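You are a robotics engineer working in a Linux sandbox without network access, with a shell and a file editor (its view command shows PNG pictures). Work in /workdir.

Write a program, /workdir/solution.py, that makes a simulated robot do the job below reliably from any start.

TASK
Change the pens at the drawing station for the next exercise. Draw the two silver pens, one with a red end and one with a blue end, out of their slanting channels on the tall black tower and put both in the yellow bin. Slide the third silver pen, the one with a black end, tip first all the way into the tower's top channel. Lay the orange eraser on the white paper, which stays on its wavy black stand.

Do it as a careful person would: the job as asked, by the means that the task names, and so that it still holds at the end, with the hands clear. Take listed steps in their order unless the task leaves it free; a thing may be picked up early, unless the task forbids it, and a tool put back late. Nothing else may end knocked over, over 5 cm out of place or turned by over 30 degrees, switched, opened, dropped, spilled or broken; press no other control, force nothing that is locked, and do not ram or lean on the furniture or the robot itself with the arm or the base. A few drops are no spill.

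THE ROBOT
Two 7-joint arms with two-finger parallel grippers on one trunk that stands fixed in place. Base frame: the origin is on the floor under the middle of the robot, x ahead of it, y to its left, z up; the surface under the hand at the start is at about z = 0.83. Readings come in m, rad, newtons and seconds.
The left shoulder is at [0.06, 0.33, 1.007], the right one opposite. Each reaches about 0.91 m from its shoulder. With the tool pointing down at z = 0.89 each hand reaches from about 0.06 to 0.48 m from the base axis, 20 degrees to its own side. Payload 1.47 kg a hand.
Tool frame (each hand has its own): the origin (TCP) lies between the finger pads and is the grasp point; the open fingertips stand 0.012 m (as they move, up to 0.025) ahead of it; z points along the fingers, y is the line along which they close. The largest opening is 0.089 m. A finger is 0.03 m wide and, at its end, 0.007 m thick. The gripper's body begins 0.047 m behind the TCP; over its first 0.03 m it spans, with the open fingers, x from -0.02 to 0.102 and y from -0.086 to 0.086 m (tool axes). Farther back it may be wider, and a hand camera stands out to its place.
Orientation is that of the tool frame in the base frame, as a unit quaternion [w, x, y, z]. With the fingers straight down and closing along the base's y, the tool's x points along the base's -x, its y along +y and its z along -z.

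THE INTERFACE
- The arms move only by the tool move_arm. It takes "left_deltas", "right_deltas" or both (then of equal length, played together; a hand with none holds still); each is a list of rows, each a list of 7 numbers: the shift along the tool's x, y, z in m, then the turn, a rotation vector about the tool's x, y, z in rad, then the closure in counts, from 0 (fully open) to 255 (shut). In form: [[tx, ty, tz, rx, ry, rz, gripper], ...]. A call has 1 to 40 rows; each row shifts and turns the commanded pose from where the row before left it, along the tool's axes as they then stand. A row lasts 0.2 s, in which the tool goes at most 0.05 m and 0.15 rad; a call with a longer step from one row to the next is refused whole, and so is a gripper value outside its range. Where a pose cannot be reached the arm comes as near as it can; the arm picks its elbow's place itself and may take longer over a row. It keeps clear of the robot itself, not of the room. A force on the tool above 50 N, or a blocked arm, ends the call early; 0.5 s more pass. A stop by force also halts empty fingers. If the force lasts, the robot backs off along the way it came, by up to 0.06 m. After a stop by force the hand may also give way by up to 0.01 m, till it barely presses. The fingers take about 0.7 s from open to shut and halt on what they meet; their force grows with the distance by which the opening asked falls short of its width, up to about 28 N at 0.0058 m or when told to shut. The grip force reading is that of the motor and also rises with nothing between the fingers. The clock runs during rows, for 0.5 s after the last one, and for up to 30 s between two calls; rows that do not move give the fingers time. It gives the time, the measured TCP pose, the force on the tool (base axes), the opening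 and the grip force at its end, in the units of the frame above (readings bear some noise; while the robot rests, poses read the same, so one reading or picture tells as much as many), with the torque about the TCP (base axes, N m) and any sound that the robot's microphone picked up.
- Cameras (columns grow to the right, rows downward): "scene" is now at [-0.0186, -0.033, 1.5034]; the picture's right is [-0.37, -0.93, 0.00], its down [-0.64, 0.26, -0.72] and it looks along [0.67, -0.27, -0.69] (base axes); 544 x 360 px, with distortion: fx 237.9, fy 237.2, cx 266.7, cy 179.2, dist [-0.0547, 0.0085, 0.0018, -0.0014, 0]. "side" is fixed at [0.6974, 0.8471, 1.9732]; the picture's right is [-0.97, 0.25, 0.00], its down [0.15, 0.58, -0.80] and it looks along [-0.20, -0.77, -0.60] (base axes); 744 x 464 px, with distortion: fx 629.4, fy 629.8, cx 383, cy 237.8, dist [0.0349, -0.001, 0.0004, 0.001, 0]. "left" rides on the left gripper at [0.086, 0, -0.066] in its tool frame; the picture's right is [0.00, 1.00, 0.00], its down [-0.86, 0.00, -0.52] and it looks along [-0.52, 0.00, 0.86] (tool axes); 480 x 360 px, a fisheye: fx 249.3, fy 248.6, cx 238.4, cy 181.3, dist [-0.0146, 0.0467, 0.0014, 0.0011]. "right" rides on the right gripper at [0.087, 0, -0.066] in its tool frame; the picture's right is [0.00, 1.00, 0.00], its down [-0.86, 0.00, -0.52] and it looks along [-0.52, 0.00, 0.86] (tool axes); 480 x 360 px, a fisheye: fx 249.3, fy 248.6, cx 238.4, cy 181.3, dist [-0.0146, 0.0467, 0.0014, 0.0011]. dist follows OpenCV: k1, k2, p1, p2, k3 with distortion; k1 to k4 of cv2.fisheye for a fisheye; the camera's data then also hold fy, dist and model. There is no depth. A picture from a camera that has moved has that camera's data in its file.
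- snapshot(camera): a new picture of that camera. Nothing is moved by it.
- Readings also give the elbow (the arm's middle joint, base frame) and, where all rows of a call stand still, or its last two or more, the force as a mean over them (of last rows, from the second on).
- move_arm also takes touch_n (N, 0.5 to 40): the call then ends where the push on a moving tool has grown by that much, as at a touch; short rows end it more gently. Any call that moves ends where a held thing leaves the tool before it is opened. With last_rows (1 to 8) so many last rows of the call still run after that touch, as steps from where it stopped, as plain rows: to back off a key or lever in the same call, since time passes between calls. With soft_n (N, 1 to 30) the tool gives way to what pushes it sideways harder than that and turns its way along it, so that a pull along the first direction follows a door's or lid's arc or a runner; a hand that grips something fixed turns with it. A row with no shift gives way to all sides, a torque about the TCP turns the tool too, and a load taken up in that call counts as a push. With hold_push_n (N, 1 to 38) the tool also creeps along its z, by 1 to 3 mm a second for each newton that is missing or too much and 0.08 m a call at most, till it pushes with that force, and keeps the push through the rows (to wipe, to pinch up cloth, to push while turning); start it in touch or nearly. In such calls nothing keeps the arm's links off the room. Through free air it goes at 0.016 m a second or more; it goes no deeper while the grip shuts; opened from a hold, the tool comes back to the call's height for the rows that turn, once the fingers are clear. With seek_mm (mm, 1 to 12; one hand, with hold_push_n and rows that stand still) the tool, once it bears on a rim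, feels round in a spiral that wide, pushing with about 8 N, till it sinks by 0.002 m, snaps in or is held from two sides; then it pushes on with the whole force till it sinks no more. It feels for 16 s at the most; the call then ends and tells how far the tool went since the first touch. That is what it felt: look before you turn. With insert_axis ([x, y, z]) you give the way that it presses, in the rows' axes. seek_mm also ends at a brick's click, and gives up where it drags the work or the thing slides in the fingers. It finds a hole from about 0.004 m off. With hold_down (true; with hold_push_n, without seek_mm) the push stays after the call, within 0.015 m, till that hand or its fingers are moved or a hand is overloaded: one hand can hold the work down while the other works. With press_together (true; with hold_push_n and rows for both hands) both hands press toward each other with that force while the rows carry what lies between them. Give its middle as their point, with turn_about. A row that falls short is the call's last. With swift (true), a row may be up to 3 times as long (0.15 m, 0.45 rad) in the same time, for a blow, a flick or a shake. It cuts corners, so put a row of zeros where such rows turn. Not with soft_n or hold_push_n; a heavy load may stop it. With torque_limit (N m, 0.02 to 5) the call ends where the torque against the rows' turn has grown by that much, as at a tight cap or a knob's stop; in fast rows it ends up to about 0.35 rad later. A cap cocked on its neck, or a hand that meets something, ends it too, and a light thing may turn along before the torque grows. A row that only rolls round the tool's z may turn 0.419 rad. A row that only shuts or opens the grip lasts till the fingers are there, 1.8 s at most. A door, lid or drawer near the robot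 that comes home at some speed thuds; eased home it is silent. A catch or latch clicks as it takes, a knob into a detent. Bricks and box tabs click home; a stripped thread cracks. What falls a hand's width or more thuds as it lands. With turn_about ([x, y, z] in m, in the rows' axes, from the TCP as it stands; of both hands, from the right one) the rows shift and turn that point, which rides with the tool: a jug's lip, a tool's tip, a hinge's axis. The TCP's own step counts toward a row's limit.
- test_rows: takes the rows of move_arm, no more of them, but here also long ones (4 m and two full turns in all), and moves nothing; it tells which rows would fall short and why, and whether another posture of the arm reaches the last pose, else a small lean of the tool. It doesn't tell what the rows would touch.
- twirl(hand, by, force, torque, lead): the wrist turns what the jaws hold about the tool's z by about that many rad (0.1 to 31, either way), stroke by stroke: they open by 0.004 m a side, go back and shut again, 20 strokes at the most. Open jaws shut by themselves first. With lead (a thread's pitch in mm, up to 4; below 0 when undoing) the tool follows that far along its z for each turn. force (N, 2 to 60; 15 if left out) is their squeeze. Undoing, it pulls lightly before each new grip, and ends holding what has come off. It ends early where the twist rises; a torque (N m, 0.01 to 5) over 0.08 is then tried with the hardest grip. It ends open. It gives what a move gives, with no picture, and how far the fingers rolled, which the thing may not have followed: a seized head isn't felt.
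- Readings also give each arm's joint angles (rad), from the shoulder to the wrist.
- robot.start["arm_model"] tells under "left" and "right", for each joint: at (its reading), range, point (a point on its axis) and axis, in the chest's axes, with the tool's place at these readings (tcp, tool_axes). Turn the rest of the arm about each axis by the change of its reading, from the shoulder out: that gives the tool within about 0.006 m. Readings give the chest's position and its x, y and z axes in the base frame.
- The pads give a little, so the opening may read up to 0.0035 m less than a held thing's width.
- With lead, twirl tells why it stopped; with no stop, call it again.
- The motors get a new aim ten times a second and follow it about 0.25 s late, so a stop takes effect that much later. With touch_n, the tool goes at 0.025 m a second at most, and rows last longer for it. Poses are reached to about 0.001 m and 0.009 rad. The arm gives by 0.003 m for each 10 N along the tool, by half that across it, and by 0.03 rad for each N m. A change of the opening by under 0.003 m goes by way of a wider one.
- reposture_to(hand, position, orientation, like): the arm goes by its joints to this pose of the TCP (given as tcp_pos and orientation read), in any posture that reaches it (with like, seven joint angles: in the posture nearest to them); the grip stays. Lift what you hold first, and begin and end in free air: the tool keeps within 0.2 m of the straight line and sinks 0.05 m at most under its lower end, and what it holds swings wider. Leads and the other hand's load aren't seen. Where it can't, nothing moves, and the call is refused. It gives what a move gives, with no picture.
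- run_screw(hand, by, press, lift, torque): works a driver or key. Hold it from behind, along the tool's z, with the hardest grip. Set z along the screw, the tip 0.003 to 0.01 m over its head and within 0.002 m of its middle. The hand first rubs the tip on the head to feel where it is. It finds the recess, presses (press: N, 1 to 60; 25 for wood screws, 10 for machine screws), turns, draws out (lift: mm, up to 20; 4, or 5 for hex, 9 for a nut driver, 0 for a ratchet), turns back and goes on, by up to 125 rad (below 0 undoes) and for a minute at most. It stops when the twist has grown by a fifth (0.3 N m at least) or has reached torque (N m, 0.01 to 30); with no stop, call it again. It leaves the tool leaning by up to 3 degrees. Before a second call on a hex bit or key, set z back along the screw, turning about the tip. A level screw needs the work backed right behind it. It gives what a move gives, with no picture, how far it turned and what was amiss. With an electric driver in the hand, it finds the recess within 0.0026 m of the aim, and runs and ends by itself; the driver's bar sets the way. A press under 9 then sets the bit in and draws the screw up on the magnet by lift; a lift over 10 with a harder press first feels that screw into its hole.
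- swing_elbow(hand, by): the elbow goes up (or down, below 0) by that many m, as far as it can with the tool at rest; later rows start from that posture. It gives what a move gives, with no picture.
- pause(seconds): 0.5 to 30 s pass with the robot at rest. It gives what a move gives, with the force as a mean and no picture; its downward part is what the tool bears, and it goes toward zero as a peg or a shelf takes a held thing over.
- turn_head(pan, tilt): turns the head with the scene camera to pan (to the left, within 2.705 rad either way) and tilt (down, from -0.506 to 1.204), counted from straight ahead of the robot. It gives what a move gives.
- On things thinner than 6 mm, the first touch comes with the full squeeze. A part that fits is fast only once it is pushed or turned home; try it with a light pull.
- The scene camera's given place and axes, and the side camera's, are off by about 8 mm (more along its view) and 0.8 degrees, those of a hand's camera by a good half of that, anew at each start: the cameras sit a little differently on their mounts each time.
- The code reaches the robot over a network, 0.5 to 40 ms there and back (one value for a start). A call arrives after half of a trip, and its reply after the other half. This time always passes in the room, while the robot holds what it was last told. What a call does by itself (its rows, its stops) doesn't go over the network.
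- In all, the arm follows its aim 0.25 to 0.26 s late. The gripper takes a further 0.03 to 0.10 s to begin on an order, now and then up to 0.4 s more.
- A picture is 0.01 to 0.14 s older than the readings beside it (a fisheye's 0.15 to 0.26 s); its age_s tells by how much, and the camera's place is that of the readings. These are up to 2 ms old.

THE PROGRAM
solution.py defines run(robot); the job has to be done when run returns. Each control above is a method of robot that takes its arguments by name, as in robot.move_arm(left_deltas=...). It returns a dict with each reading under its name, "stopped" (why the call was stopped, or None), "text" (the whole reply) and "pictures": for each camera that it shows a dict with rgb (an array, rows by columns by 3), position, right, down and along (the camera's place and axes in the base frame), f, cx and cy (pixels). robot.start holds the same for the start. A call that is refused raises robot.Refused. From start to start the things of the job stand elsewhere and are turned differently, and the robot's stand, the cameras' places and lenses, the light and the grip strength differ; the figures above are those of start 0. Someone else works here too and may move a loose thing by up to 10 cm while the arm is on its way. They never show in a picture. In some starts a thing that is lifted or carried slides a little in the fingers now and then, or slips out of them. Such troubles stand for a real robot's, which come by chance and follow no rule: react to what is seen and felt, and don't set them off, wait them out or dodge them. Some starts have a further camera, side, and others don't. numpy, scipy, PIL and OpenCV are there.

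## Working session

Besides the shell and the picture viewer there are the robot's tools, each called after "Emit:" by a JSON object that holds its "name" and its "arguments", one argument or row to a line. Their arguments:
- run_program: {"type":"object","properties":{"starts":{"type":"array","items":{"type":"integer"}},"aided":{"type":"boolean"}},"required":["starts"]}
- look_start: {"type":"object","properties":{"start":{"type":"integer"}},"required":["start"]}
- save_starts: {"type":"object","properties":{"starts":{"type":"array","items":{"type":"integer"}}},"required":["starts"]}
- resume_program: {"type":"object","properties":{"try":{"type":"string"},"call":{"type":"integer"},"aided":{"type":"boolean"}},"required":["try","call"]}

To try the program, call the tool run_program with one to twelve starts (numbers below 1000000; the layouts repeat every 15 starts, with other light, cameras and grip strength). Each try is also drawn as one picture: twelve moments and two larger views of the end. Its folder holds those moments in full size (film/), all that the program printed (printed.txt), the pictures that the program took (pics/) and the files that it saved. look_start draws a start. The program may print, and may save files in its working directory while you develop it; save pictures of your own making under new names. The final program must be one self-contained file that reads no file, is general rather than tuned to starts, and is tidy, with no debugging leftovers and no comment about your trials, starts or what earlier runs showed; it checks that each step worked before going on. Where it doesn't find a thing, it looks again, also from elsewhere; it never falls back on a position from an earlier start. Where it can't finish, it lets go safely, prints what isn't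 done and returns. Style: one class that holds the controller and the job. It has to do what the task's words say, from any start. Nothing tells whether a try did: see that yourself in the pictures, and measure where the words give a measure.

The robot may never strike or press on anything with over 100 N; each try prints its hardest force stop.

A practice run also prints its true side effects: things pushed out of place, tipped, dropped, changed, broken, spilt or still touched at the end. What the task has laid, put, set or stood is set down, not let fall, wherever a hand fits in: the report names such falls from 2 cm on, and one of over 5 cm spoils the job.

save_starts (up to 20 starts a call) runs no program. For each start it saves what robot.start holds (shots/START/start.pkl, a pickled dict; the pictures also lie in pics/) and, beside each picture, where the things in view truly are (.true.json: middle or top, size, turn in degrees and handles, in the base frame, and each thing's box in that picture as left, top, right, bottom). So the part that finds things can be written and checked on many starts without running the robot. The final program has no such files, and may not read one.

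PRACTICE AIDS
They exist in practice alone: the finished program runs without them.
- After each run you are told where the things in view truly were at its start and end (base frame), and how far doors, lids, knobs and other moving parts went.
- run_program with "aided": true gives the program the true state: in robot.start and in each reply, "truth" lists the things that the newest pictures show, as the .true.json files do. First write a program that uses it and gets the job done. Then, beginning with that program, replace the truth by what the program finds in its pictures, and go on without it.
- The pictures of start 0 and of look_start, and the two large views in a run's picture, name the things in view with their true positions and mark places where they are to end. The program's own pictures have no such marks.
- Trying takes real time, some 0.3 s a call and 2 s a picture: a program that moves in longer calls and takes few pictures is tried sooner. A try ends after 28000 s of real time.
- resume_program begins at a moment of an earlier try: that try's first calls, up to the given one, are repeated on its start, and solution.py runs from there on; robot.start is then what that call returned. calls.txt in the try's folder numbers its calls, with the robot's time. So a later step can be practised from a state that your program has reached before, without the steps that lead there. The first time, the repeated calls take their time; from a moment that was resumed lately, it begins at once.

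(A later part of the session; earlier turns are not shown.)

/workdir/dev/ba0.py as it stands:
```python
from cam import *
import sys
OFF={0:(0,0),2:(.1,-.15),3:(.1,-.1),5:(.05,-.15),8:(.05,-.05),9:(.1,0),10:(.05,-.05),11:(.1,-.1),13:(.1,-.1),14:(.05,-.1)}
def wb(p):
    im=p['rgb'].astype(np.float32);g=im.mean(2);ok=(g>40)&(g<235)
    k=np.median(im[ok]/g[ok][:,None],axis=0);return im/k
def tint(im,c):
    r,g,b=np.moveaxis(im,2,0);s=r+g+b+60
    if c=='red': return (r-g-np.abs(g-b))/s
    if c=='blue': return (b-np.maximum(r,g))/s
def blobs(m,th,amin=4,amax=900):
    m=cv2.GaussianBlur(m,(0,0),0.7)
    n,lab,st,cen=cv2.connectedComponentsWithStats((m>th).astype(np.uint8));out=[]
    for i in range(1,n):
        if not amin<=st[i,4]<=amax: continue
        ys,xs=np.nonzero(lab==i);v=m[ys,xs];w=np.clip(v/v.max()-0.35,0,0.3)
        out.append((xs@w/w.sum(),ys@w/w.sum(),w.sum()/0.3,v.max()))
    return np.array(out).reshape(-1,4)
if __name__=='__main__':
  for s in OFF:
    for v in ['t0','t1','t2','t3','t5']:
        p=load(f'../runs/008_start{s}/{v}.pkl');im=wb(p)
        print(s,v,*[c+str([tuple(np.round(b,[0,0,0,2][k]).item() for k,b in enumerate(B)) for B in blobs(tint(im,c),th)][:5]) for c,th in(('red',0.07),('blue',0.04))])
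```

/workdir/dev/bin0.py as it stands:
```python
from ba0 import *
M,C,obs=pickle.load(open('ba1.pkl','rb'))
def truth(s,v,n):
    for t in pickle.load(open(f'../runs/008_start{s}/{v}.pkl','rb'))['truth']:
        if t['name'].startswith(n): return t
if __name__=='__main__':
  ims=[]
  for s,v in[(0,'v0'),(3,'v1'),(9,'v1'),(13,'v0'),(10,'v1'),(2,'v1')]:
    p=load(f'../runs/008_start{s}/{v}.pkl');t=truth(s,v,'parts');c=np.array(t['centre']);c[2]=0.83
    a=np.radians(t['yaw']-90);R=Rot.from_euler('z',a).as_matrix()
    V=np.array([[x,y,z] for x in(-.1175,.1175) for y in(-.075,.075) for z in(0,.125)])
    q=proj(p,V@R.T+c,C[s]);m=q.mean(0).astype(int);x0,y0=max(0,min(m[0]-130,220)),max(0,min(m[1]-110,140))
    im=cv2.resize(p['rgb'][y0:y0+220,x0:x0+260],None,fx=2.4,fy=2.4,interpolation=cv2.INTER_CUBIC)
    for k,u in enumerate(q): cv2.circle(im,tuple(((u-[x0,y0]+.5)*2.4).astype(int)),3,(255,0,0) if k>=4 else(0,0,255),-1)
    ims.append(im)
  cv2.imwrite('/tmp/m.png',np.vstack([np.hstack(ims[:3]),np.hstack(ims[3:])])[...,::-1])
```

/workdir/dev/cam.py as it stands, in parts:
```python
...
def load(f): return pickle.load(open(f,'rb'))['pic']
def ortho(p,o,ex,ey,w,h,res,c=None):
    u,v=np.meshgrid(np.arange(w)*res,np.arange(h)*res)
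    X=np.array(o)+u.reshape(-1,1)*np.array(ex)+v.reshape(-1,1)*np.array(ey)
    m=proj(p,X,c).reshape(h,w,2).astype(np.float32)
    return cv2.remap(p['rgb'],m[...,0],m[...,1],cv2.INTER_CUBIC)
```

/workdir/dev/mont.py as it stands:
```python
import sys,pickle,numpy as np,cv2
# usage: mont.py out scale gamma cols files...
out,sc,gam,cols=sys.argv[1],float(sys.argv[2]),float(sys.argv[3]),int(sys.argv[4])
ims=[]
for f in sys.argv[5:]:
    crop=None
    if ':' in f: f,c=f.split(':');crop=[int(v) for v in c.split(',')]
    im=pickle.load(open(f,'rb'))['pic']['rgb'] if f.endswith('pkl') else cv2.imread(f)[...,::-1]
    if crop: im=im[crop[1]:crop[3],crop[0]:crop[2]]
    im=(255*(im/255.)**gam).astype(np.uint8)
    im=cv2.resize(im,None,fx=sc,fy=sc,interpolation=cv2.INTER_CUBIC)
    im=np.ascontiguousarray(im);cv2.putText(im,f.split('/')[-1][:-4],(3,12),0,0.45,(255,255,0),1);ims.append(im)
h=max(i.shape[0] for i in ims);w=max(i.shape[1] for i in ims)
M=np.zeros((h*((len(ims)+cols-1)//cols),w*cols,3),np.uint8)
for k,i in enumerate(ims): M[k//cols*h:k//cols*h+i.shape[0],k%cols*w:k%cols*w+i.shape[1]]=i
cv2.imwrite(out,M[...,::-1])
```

View /tmp/m.png

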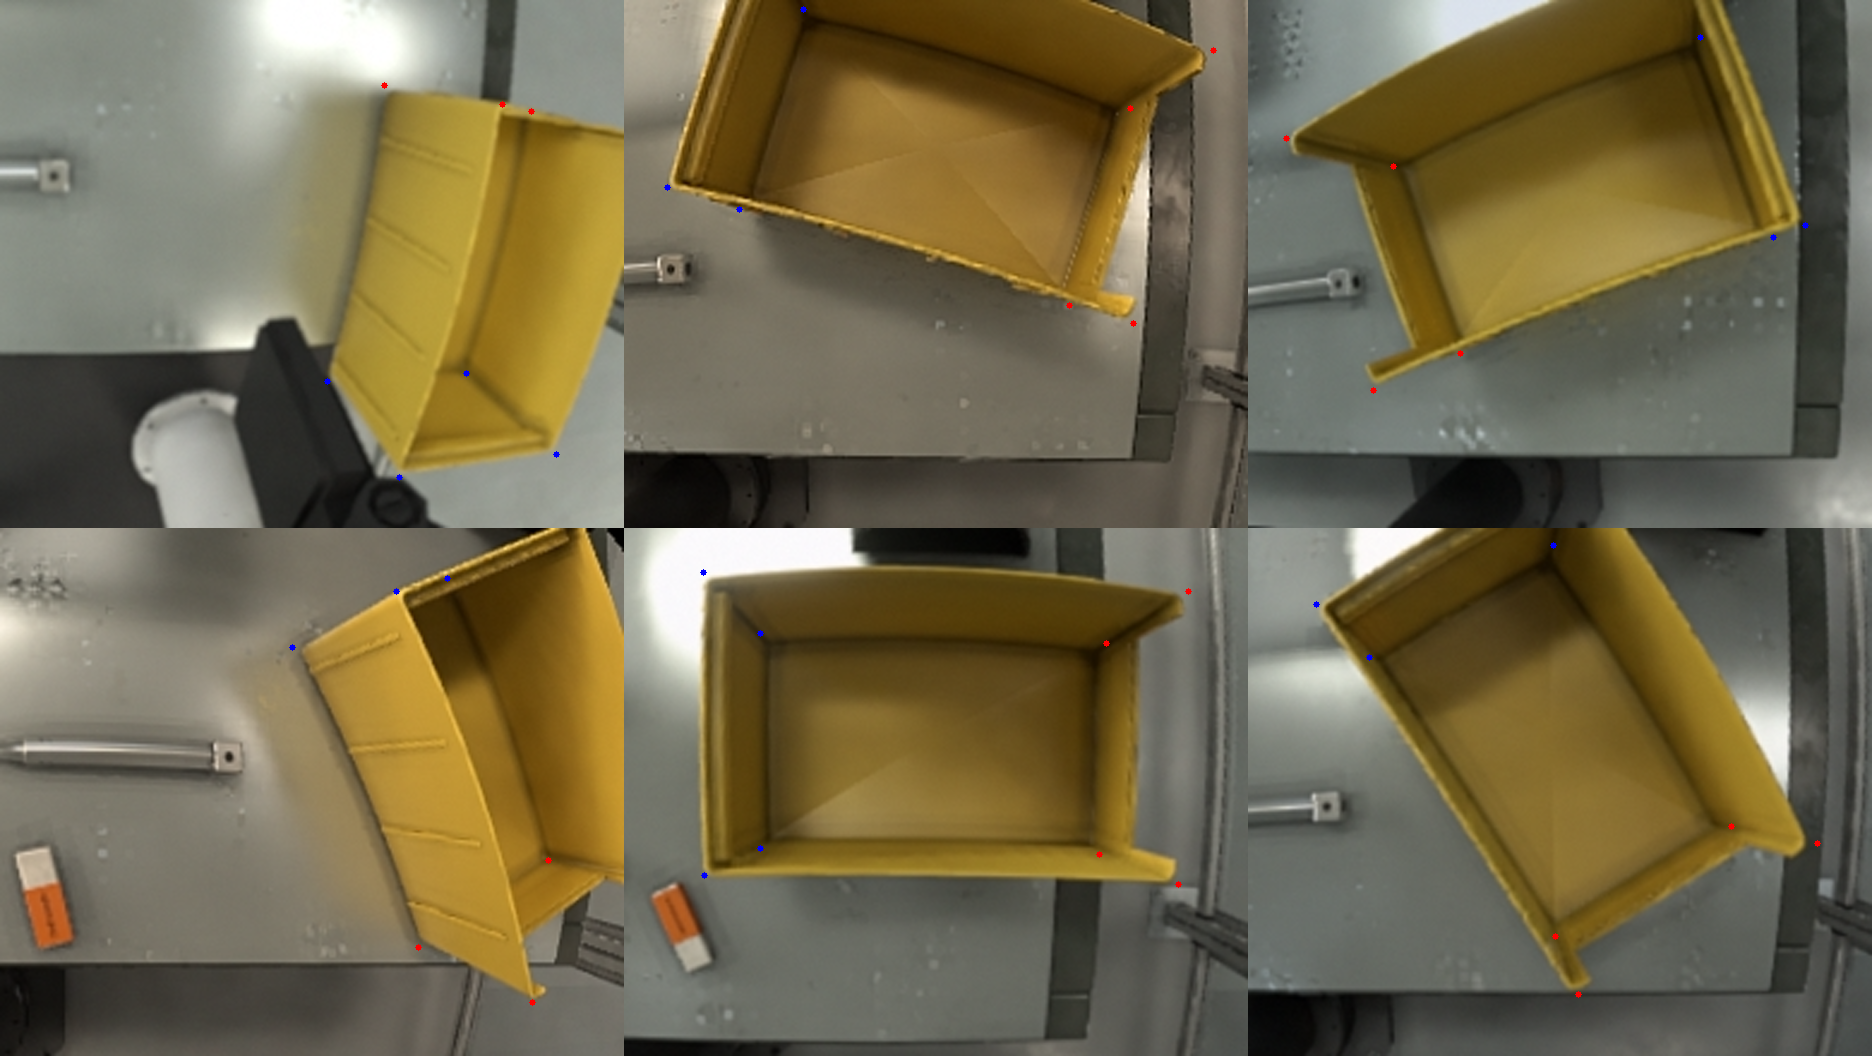

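```bash
cd /workdir; ls runs/005_start0/*.pkl runs/006_start*/*.pkl | sed 's/runs.//' | tr '\n' ' '; python3 dev/mont.py /tmp/m.png 1 0.85 4 runs/005_start0/{blue2,blue4,blue6,k4,k5,k7}.pkl runs/006_start1/{k4,k5,k7}.pkl runs/006_start9/{k4,k5,k7}.pkl; grep -h "pic k[457]" runs/005_start0/log.txt runs/006_start{1,9}/log.txt | sed 's/q \[.*IN/IN/' | cut -c1-120
```

```text
005_start0/blue0.pkl 005_start0/blue1.pkl 005_start0/blue2.pkl 005_start0/blue3.pkl 005_start0/blue4.pkl 005_start0/blue5.pkl 005_start0/blue6.pkl 005_start0/e0.pkl 005_start0/e1.pkl 005_start0/e2.pkl 005_start0/e3.pkl 005_start0/e4.pkl 005_start0/k0.pkl 005_start0/k1.pkl 005_start0/k2.pkl 005_start0/k3.pkl 005_start0/k4.pkl 005_start0/k5.pkl 005_start0/k6.pkl 005_start0/k7.pkl 005_start0/k8.pkl 005_start0/k9.pkl 005_start0/red0.pkl 005_start0/red1.pkl 005_start0/red2.pkl 005_start0/red3.pkl 005_start0/red4.pkl 005_start0/red5.pkl 005_start0/red6.pkl 005_start0/s0.pkl 005_start0/s1.pkl 005_start0/t0.pkl 005_start0/t1.pkl 005_start0/t2.pkl 005_start0/t3.pkl 006_start1/blue2.pkl 006_start1/blue3.pkl 006_start1/blue4.pkl 006_start1/blue6.pkl 006_start1/e0.pkl 006_start1/e1.pkl 006_start1/e2.pkl 006_start1/e3.pkl 006_start1/e4.pkl 006_start1/k0.pkl 006_start1/k1.pkl 006_start1/k2.pkl 006_start1/k4.pkl 006_start1/k5.pkl 006_start1/k7.pkl 006_start1/k8.pkl 006_start1/k9.pkl 006_start1/red2.pkl 006_start1/red3.pkl 006_start1/red4.pkl 006_start1/red6.pkl 006_start1/t0.pkl 006_start1/t1.pkl 006_start1/t2.pkl 006_start1/t3.pkl 006_start1/t4.pkl 006_start1/v0.pkl 006_start1/v1.pkl 006_start1/v2.pkl 006_start2/blue2.pkl 006_start2/blue3.pkl 006_start2/blue4.pkl 006_start2/blue6.pkl 006_start2/e0.pkl 006_start2/k0.pkl 006_start2/k1.pkl 006_start2/k2.pkl 006_start2/k4.pkl 006_start2/k5.pkl 006_start2/k7.pkl 006_start2/k8.pkl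 006_start2/k9.pkl 006_start2/red2.pkl 006_start2/red3.pkl 006_start2/red4.pkl 006_start2/red6.pkl 006_start2/t0.pkl 006_start2/t1.pkl 006_start2/t2.pkl 006_start2/t3.pkl 006_start2/t4.pkl 006_start2/v0.pkl 006_start2/v1.pkl 006_start2/v2.pkl 006_start5/blue2.pkl 006_start5/blue3.pkl 006_start5/blue4.pkl 006_start5/blue6.pkl 006_start5/e0.pkl 006_start5/e1.pkl 006_start5/e2.pkl 006_start5/e3.pkl 006_start5/e4.pkl 006_start5/k0.pkl 006_start5/k1.pkl 006_start5/k2.pkl 006_start5/k4.pkl 006_start5/k5.pkl 006_start5/k7.pkl 006_start5/k8.pkl 006_start5/k9.pkl 006_start5/red2.pkl 006_start5/red3.pkl 006_start5/red4.pkl 006_start5/red6.pkl 006_start5/t0.pkl 006_start5/t1.pkl 006_start5/t2.pkl 006_start5/t3.pkl 006_start5/t4.pkl 006_start5/v0.pkl 006_start5/v1.pkl 006_start5/v2.pkl 006_start9/blue2.pkl 006_start9/blue3.pkl 006_start9/blue4.pkl 006_start9/blue6.pkl 006_start9/e0.pkl 006_start9/e1.pkl 006_start9/e2.pkl 006_start9/e3.pkl 006_start9/e4.pkl 006_start9/k0.pkl 006_start9/k1.pkl 006_start9/k2.pkl 006_start9/k4.pkl 006_start9/k5.pkl 006_start9/k7.pkl 006_start9/k8.pkl 006_start9/k9.pkl 006_start9/red2.pkl 006_start9/red3.pkl 006_start9/red4.pkl 006_start9/red6.pkl 006_start9/t0.pkl 006_start9/t1.pkl 006_start9/t2.pkl 006_start9/t3.pkl 006_start9/t4.pkl 006_start9/v0.pkl 006_start9/v1.pkl 006_start9/v2.pkl grep: runs/005_start0/log.txt: No such file or directory
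grep: runs/006_start1/log.txt: No such file or directory
grep: runs/006_start9/log.txt: No such file or directory
```

View /tmp/m.png

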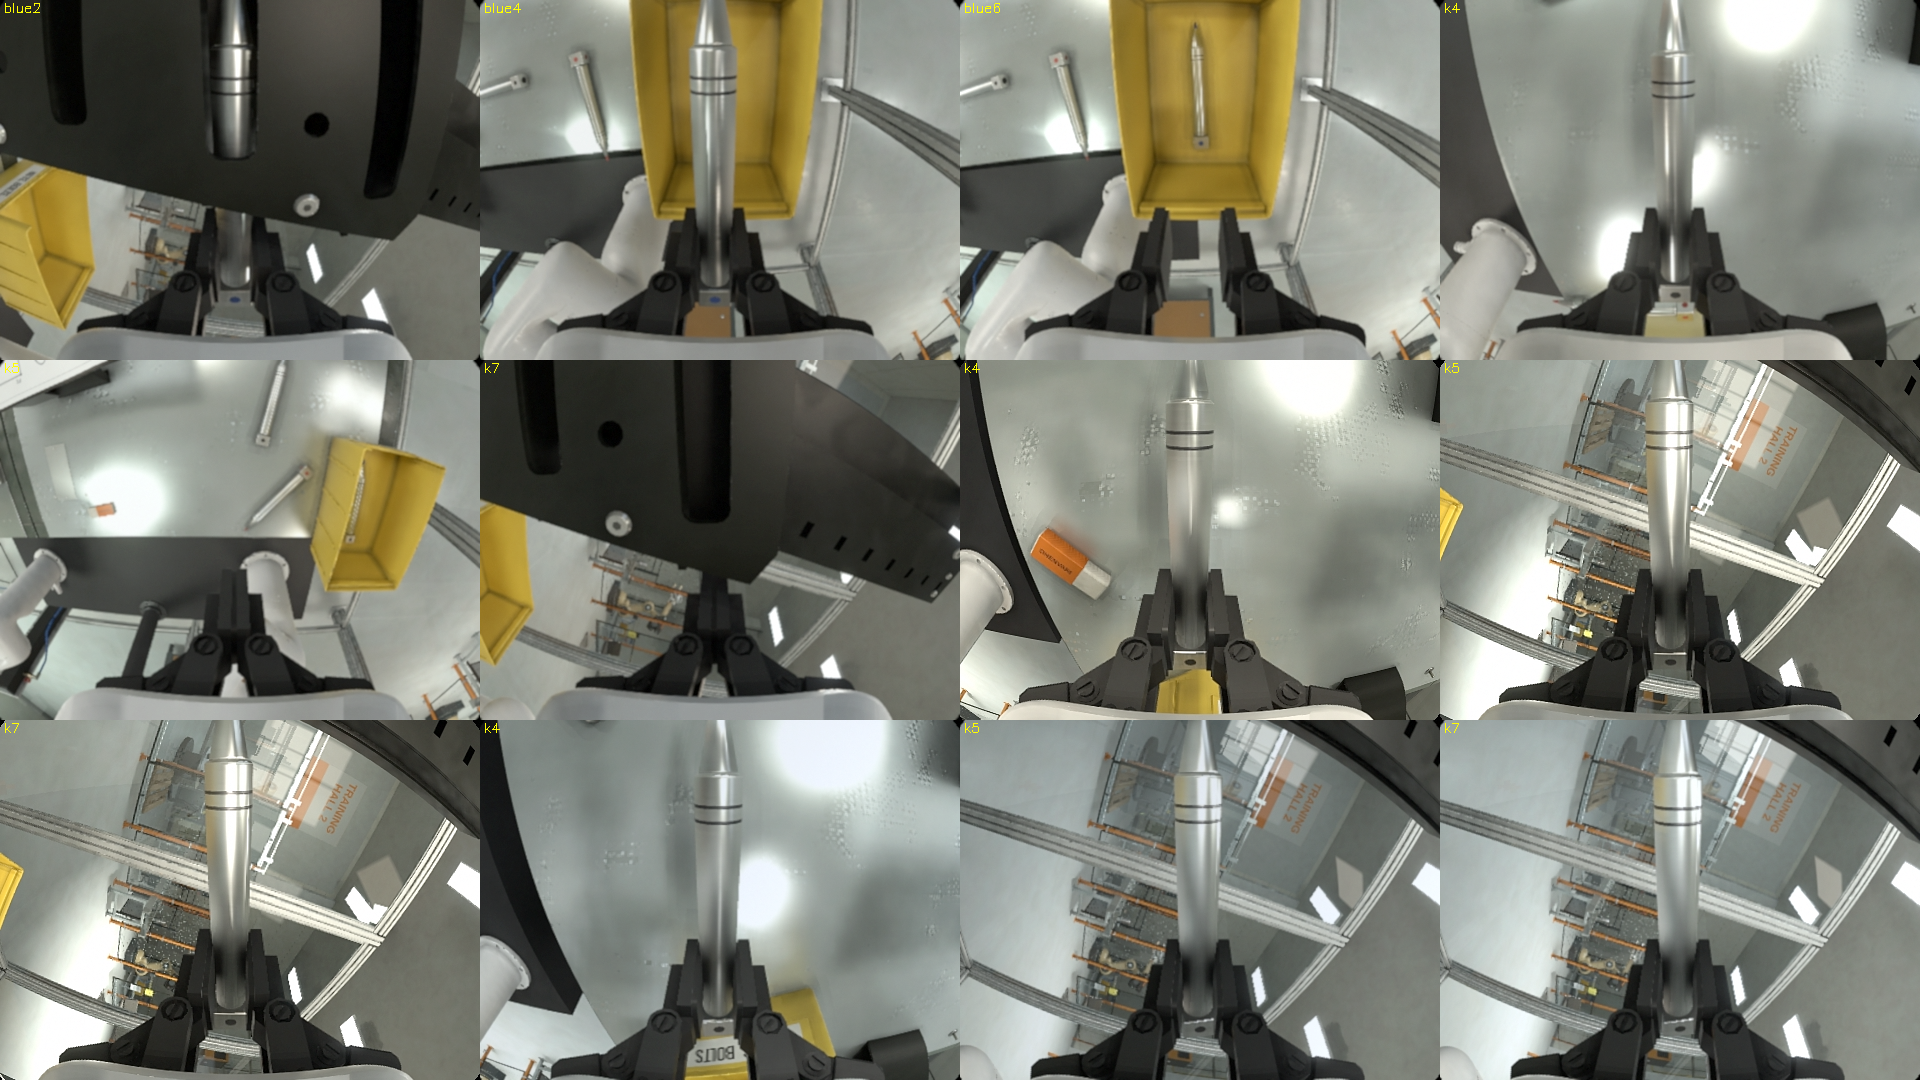

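```bash
cd /workdir/dev; cat > m1.py <<'E'
from bin0 import *
ims=[]
for s,v,z in[(0,'p0',0.83),(0,'v1',0.83),(0,'t3',0.83),(0,'v0',0.83),(0,'p1',0.83),(0,'p1',0.975)]:
    p=load(f'../runs/008_start{s}/{v}.pkl')
    x0,y0=0.85,(-0.25 if len(ims)<3 else 0.2)
    im=np.ascontiguousarray(ortho(p,[x0,y0,z],[0,-1,0],[-1,0,0],400,400,0.001,C[s]));im=(255*(im/255.)**0.7).astype(np.uint8)
    for k in range(0,400,50):
        cv2.line(im,(k,0),(k,399),(0,255,0),1);cv2.line(im,(0,k),(399,k),(0,255,0),1)
        cv2.putText(im,f'{y0-k/1000:.2f}',(k+2,10),0,0.35,(255,0,0));cv2.putText(im,f'{x0-k/1000:.2f}',(2,k+22),0,0.35,(0,0,255))
    ims.append(im)
cv2.imwrite('/tmp/m.png',cv2.resize(np.vstack([np.hstack(ims[:3]),np.hstack(ims[3:])])[...,::-1],None,fx=1.2,fy=1.2))
for s in OFF:
    p=load(f'../runs/008_start{s}/k1.pkl');t=truth(s,'k1','black');c=np.array(t['centre']);c[2]=0.847
    g=ortho(p,c+[-0.002,-0.1,0],[0,1,0],[1,0,0],800,16,0.00025,C[s]).mean((0,2));y=np.arange(800)*0.00025-0.1+0.0825
    r=(np.roll(g,9)+np.roll(g,-9))/2-g;k=np.argsort(-r*((y>0.1)&(y<0.133)));a=k[0];b=[i for i in k if abs(i-a)>12][0]
    c[2]=0.85;g=ortho(p,c+[-0.002,-0.1,0],[0,1,0],[1,0,0],800,16,0.00025,C[s]).mean((0,2));g=cv2.GaussianBlur(g[None],(0,0),5)[0]
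    print(s,t['centre'],t['yaw'],'rings',sorted(y[[a,b]].round(4)),'dot',y[80+g[80:140].argmin()].round(4))
E
python3 m1.py
```

```text
0 [0.35, -0.112, 0.839] 90.0 rings [np.float64(0.119), np.float64(0.1243)] dot 0.012
2 [0.45, -0.262, 0.839] 90.0 rings [np.float64(0.1182), np.float64(0.1233)] dot 0.0025
3 [0.45, -0.212, 0.839] 90.0 rings [np.float64(0.1188), np.float64(0.1238)] dot 0.012
5 [0.4, -0.262, 0.839] 90.0 rings [np.float64(0.117), np.float64(0.122)] dot 0.0087
8 [0.4, -0.162, 0.839] 90.0 rings [np.float64(0.119), np.float64(0.1243)] dot 0.0117
9 [0.45, -0.112, 0.839] 90.0 rings [np.float64(0.1185), np.float64(0.1233)] dot 0.0102
10 [0.4, -0.162, 0.839] 90.0 rings [np.float64(0.1178), np.float64(0.1228)] dot 0.0102
11 [0.45, -0.212, 0.839] 90.0 rings [np.float64(0.1178), np.float64(0.123)] dot 0.0097
13 [0.45, -0.212, 0.839] 90.0 rings [np.float64(0.1182), np.float64(0.1233)] dot 0.0102
14 [0.4, -0.212, 0.839] 90.0 rings [np.float64(0.116), np.float64(0.1212)] dot 0.0072
```

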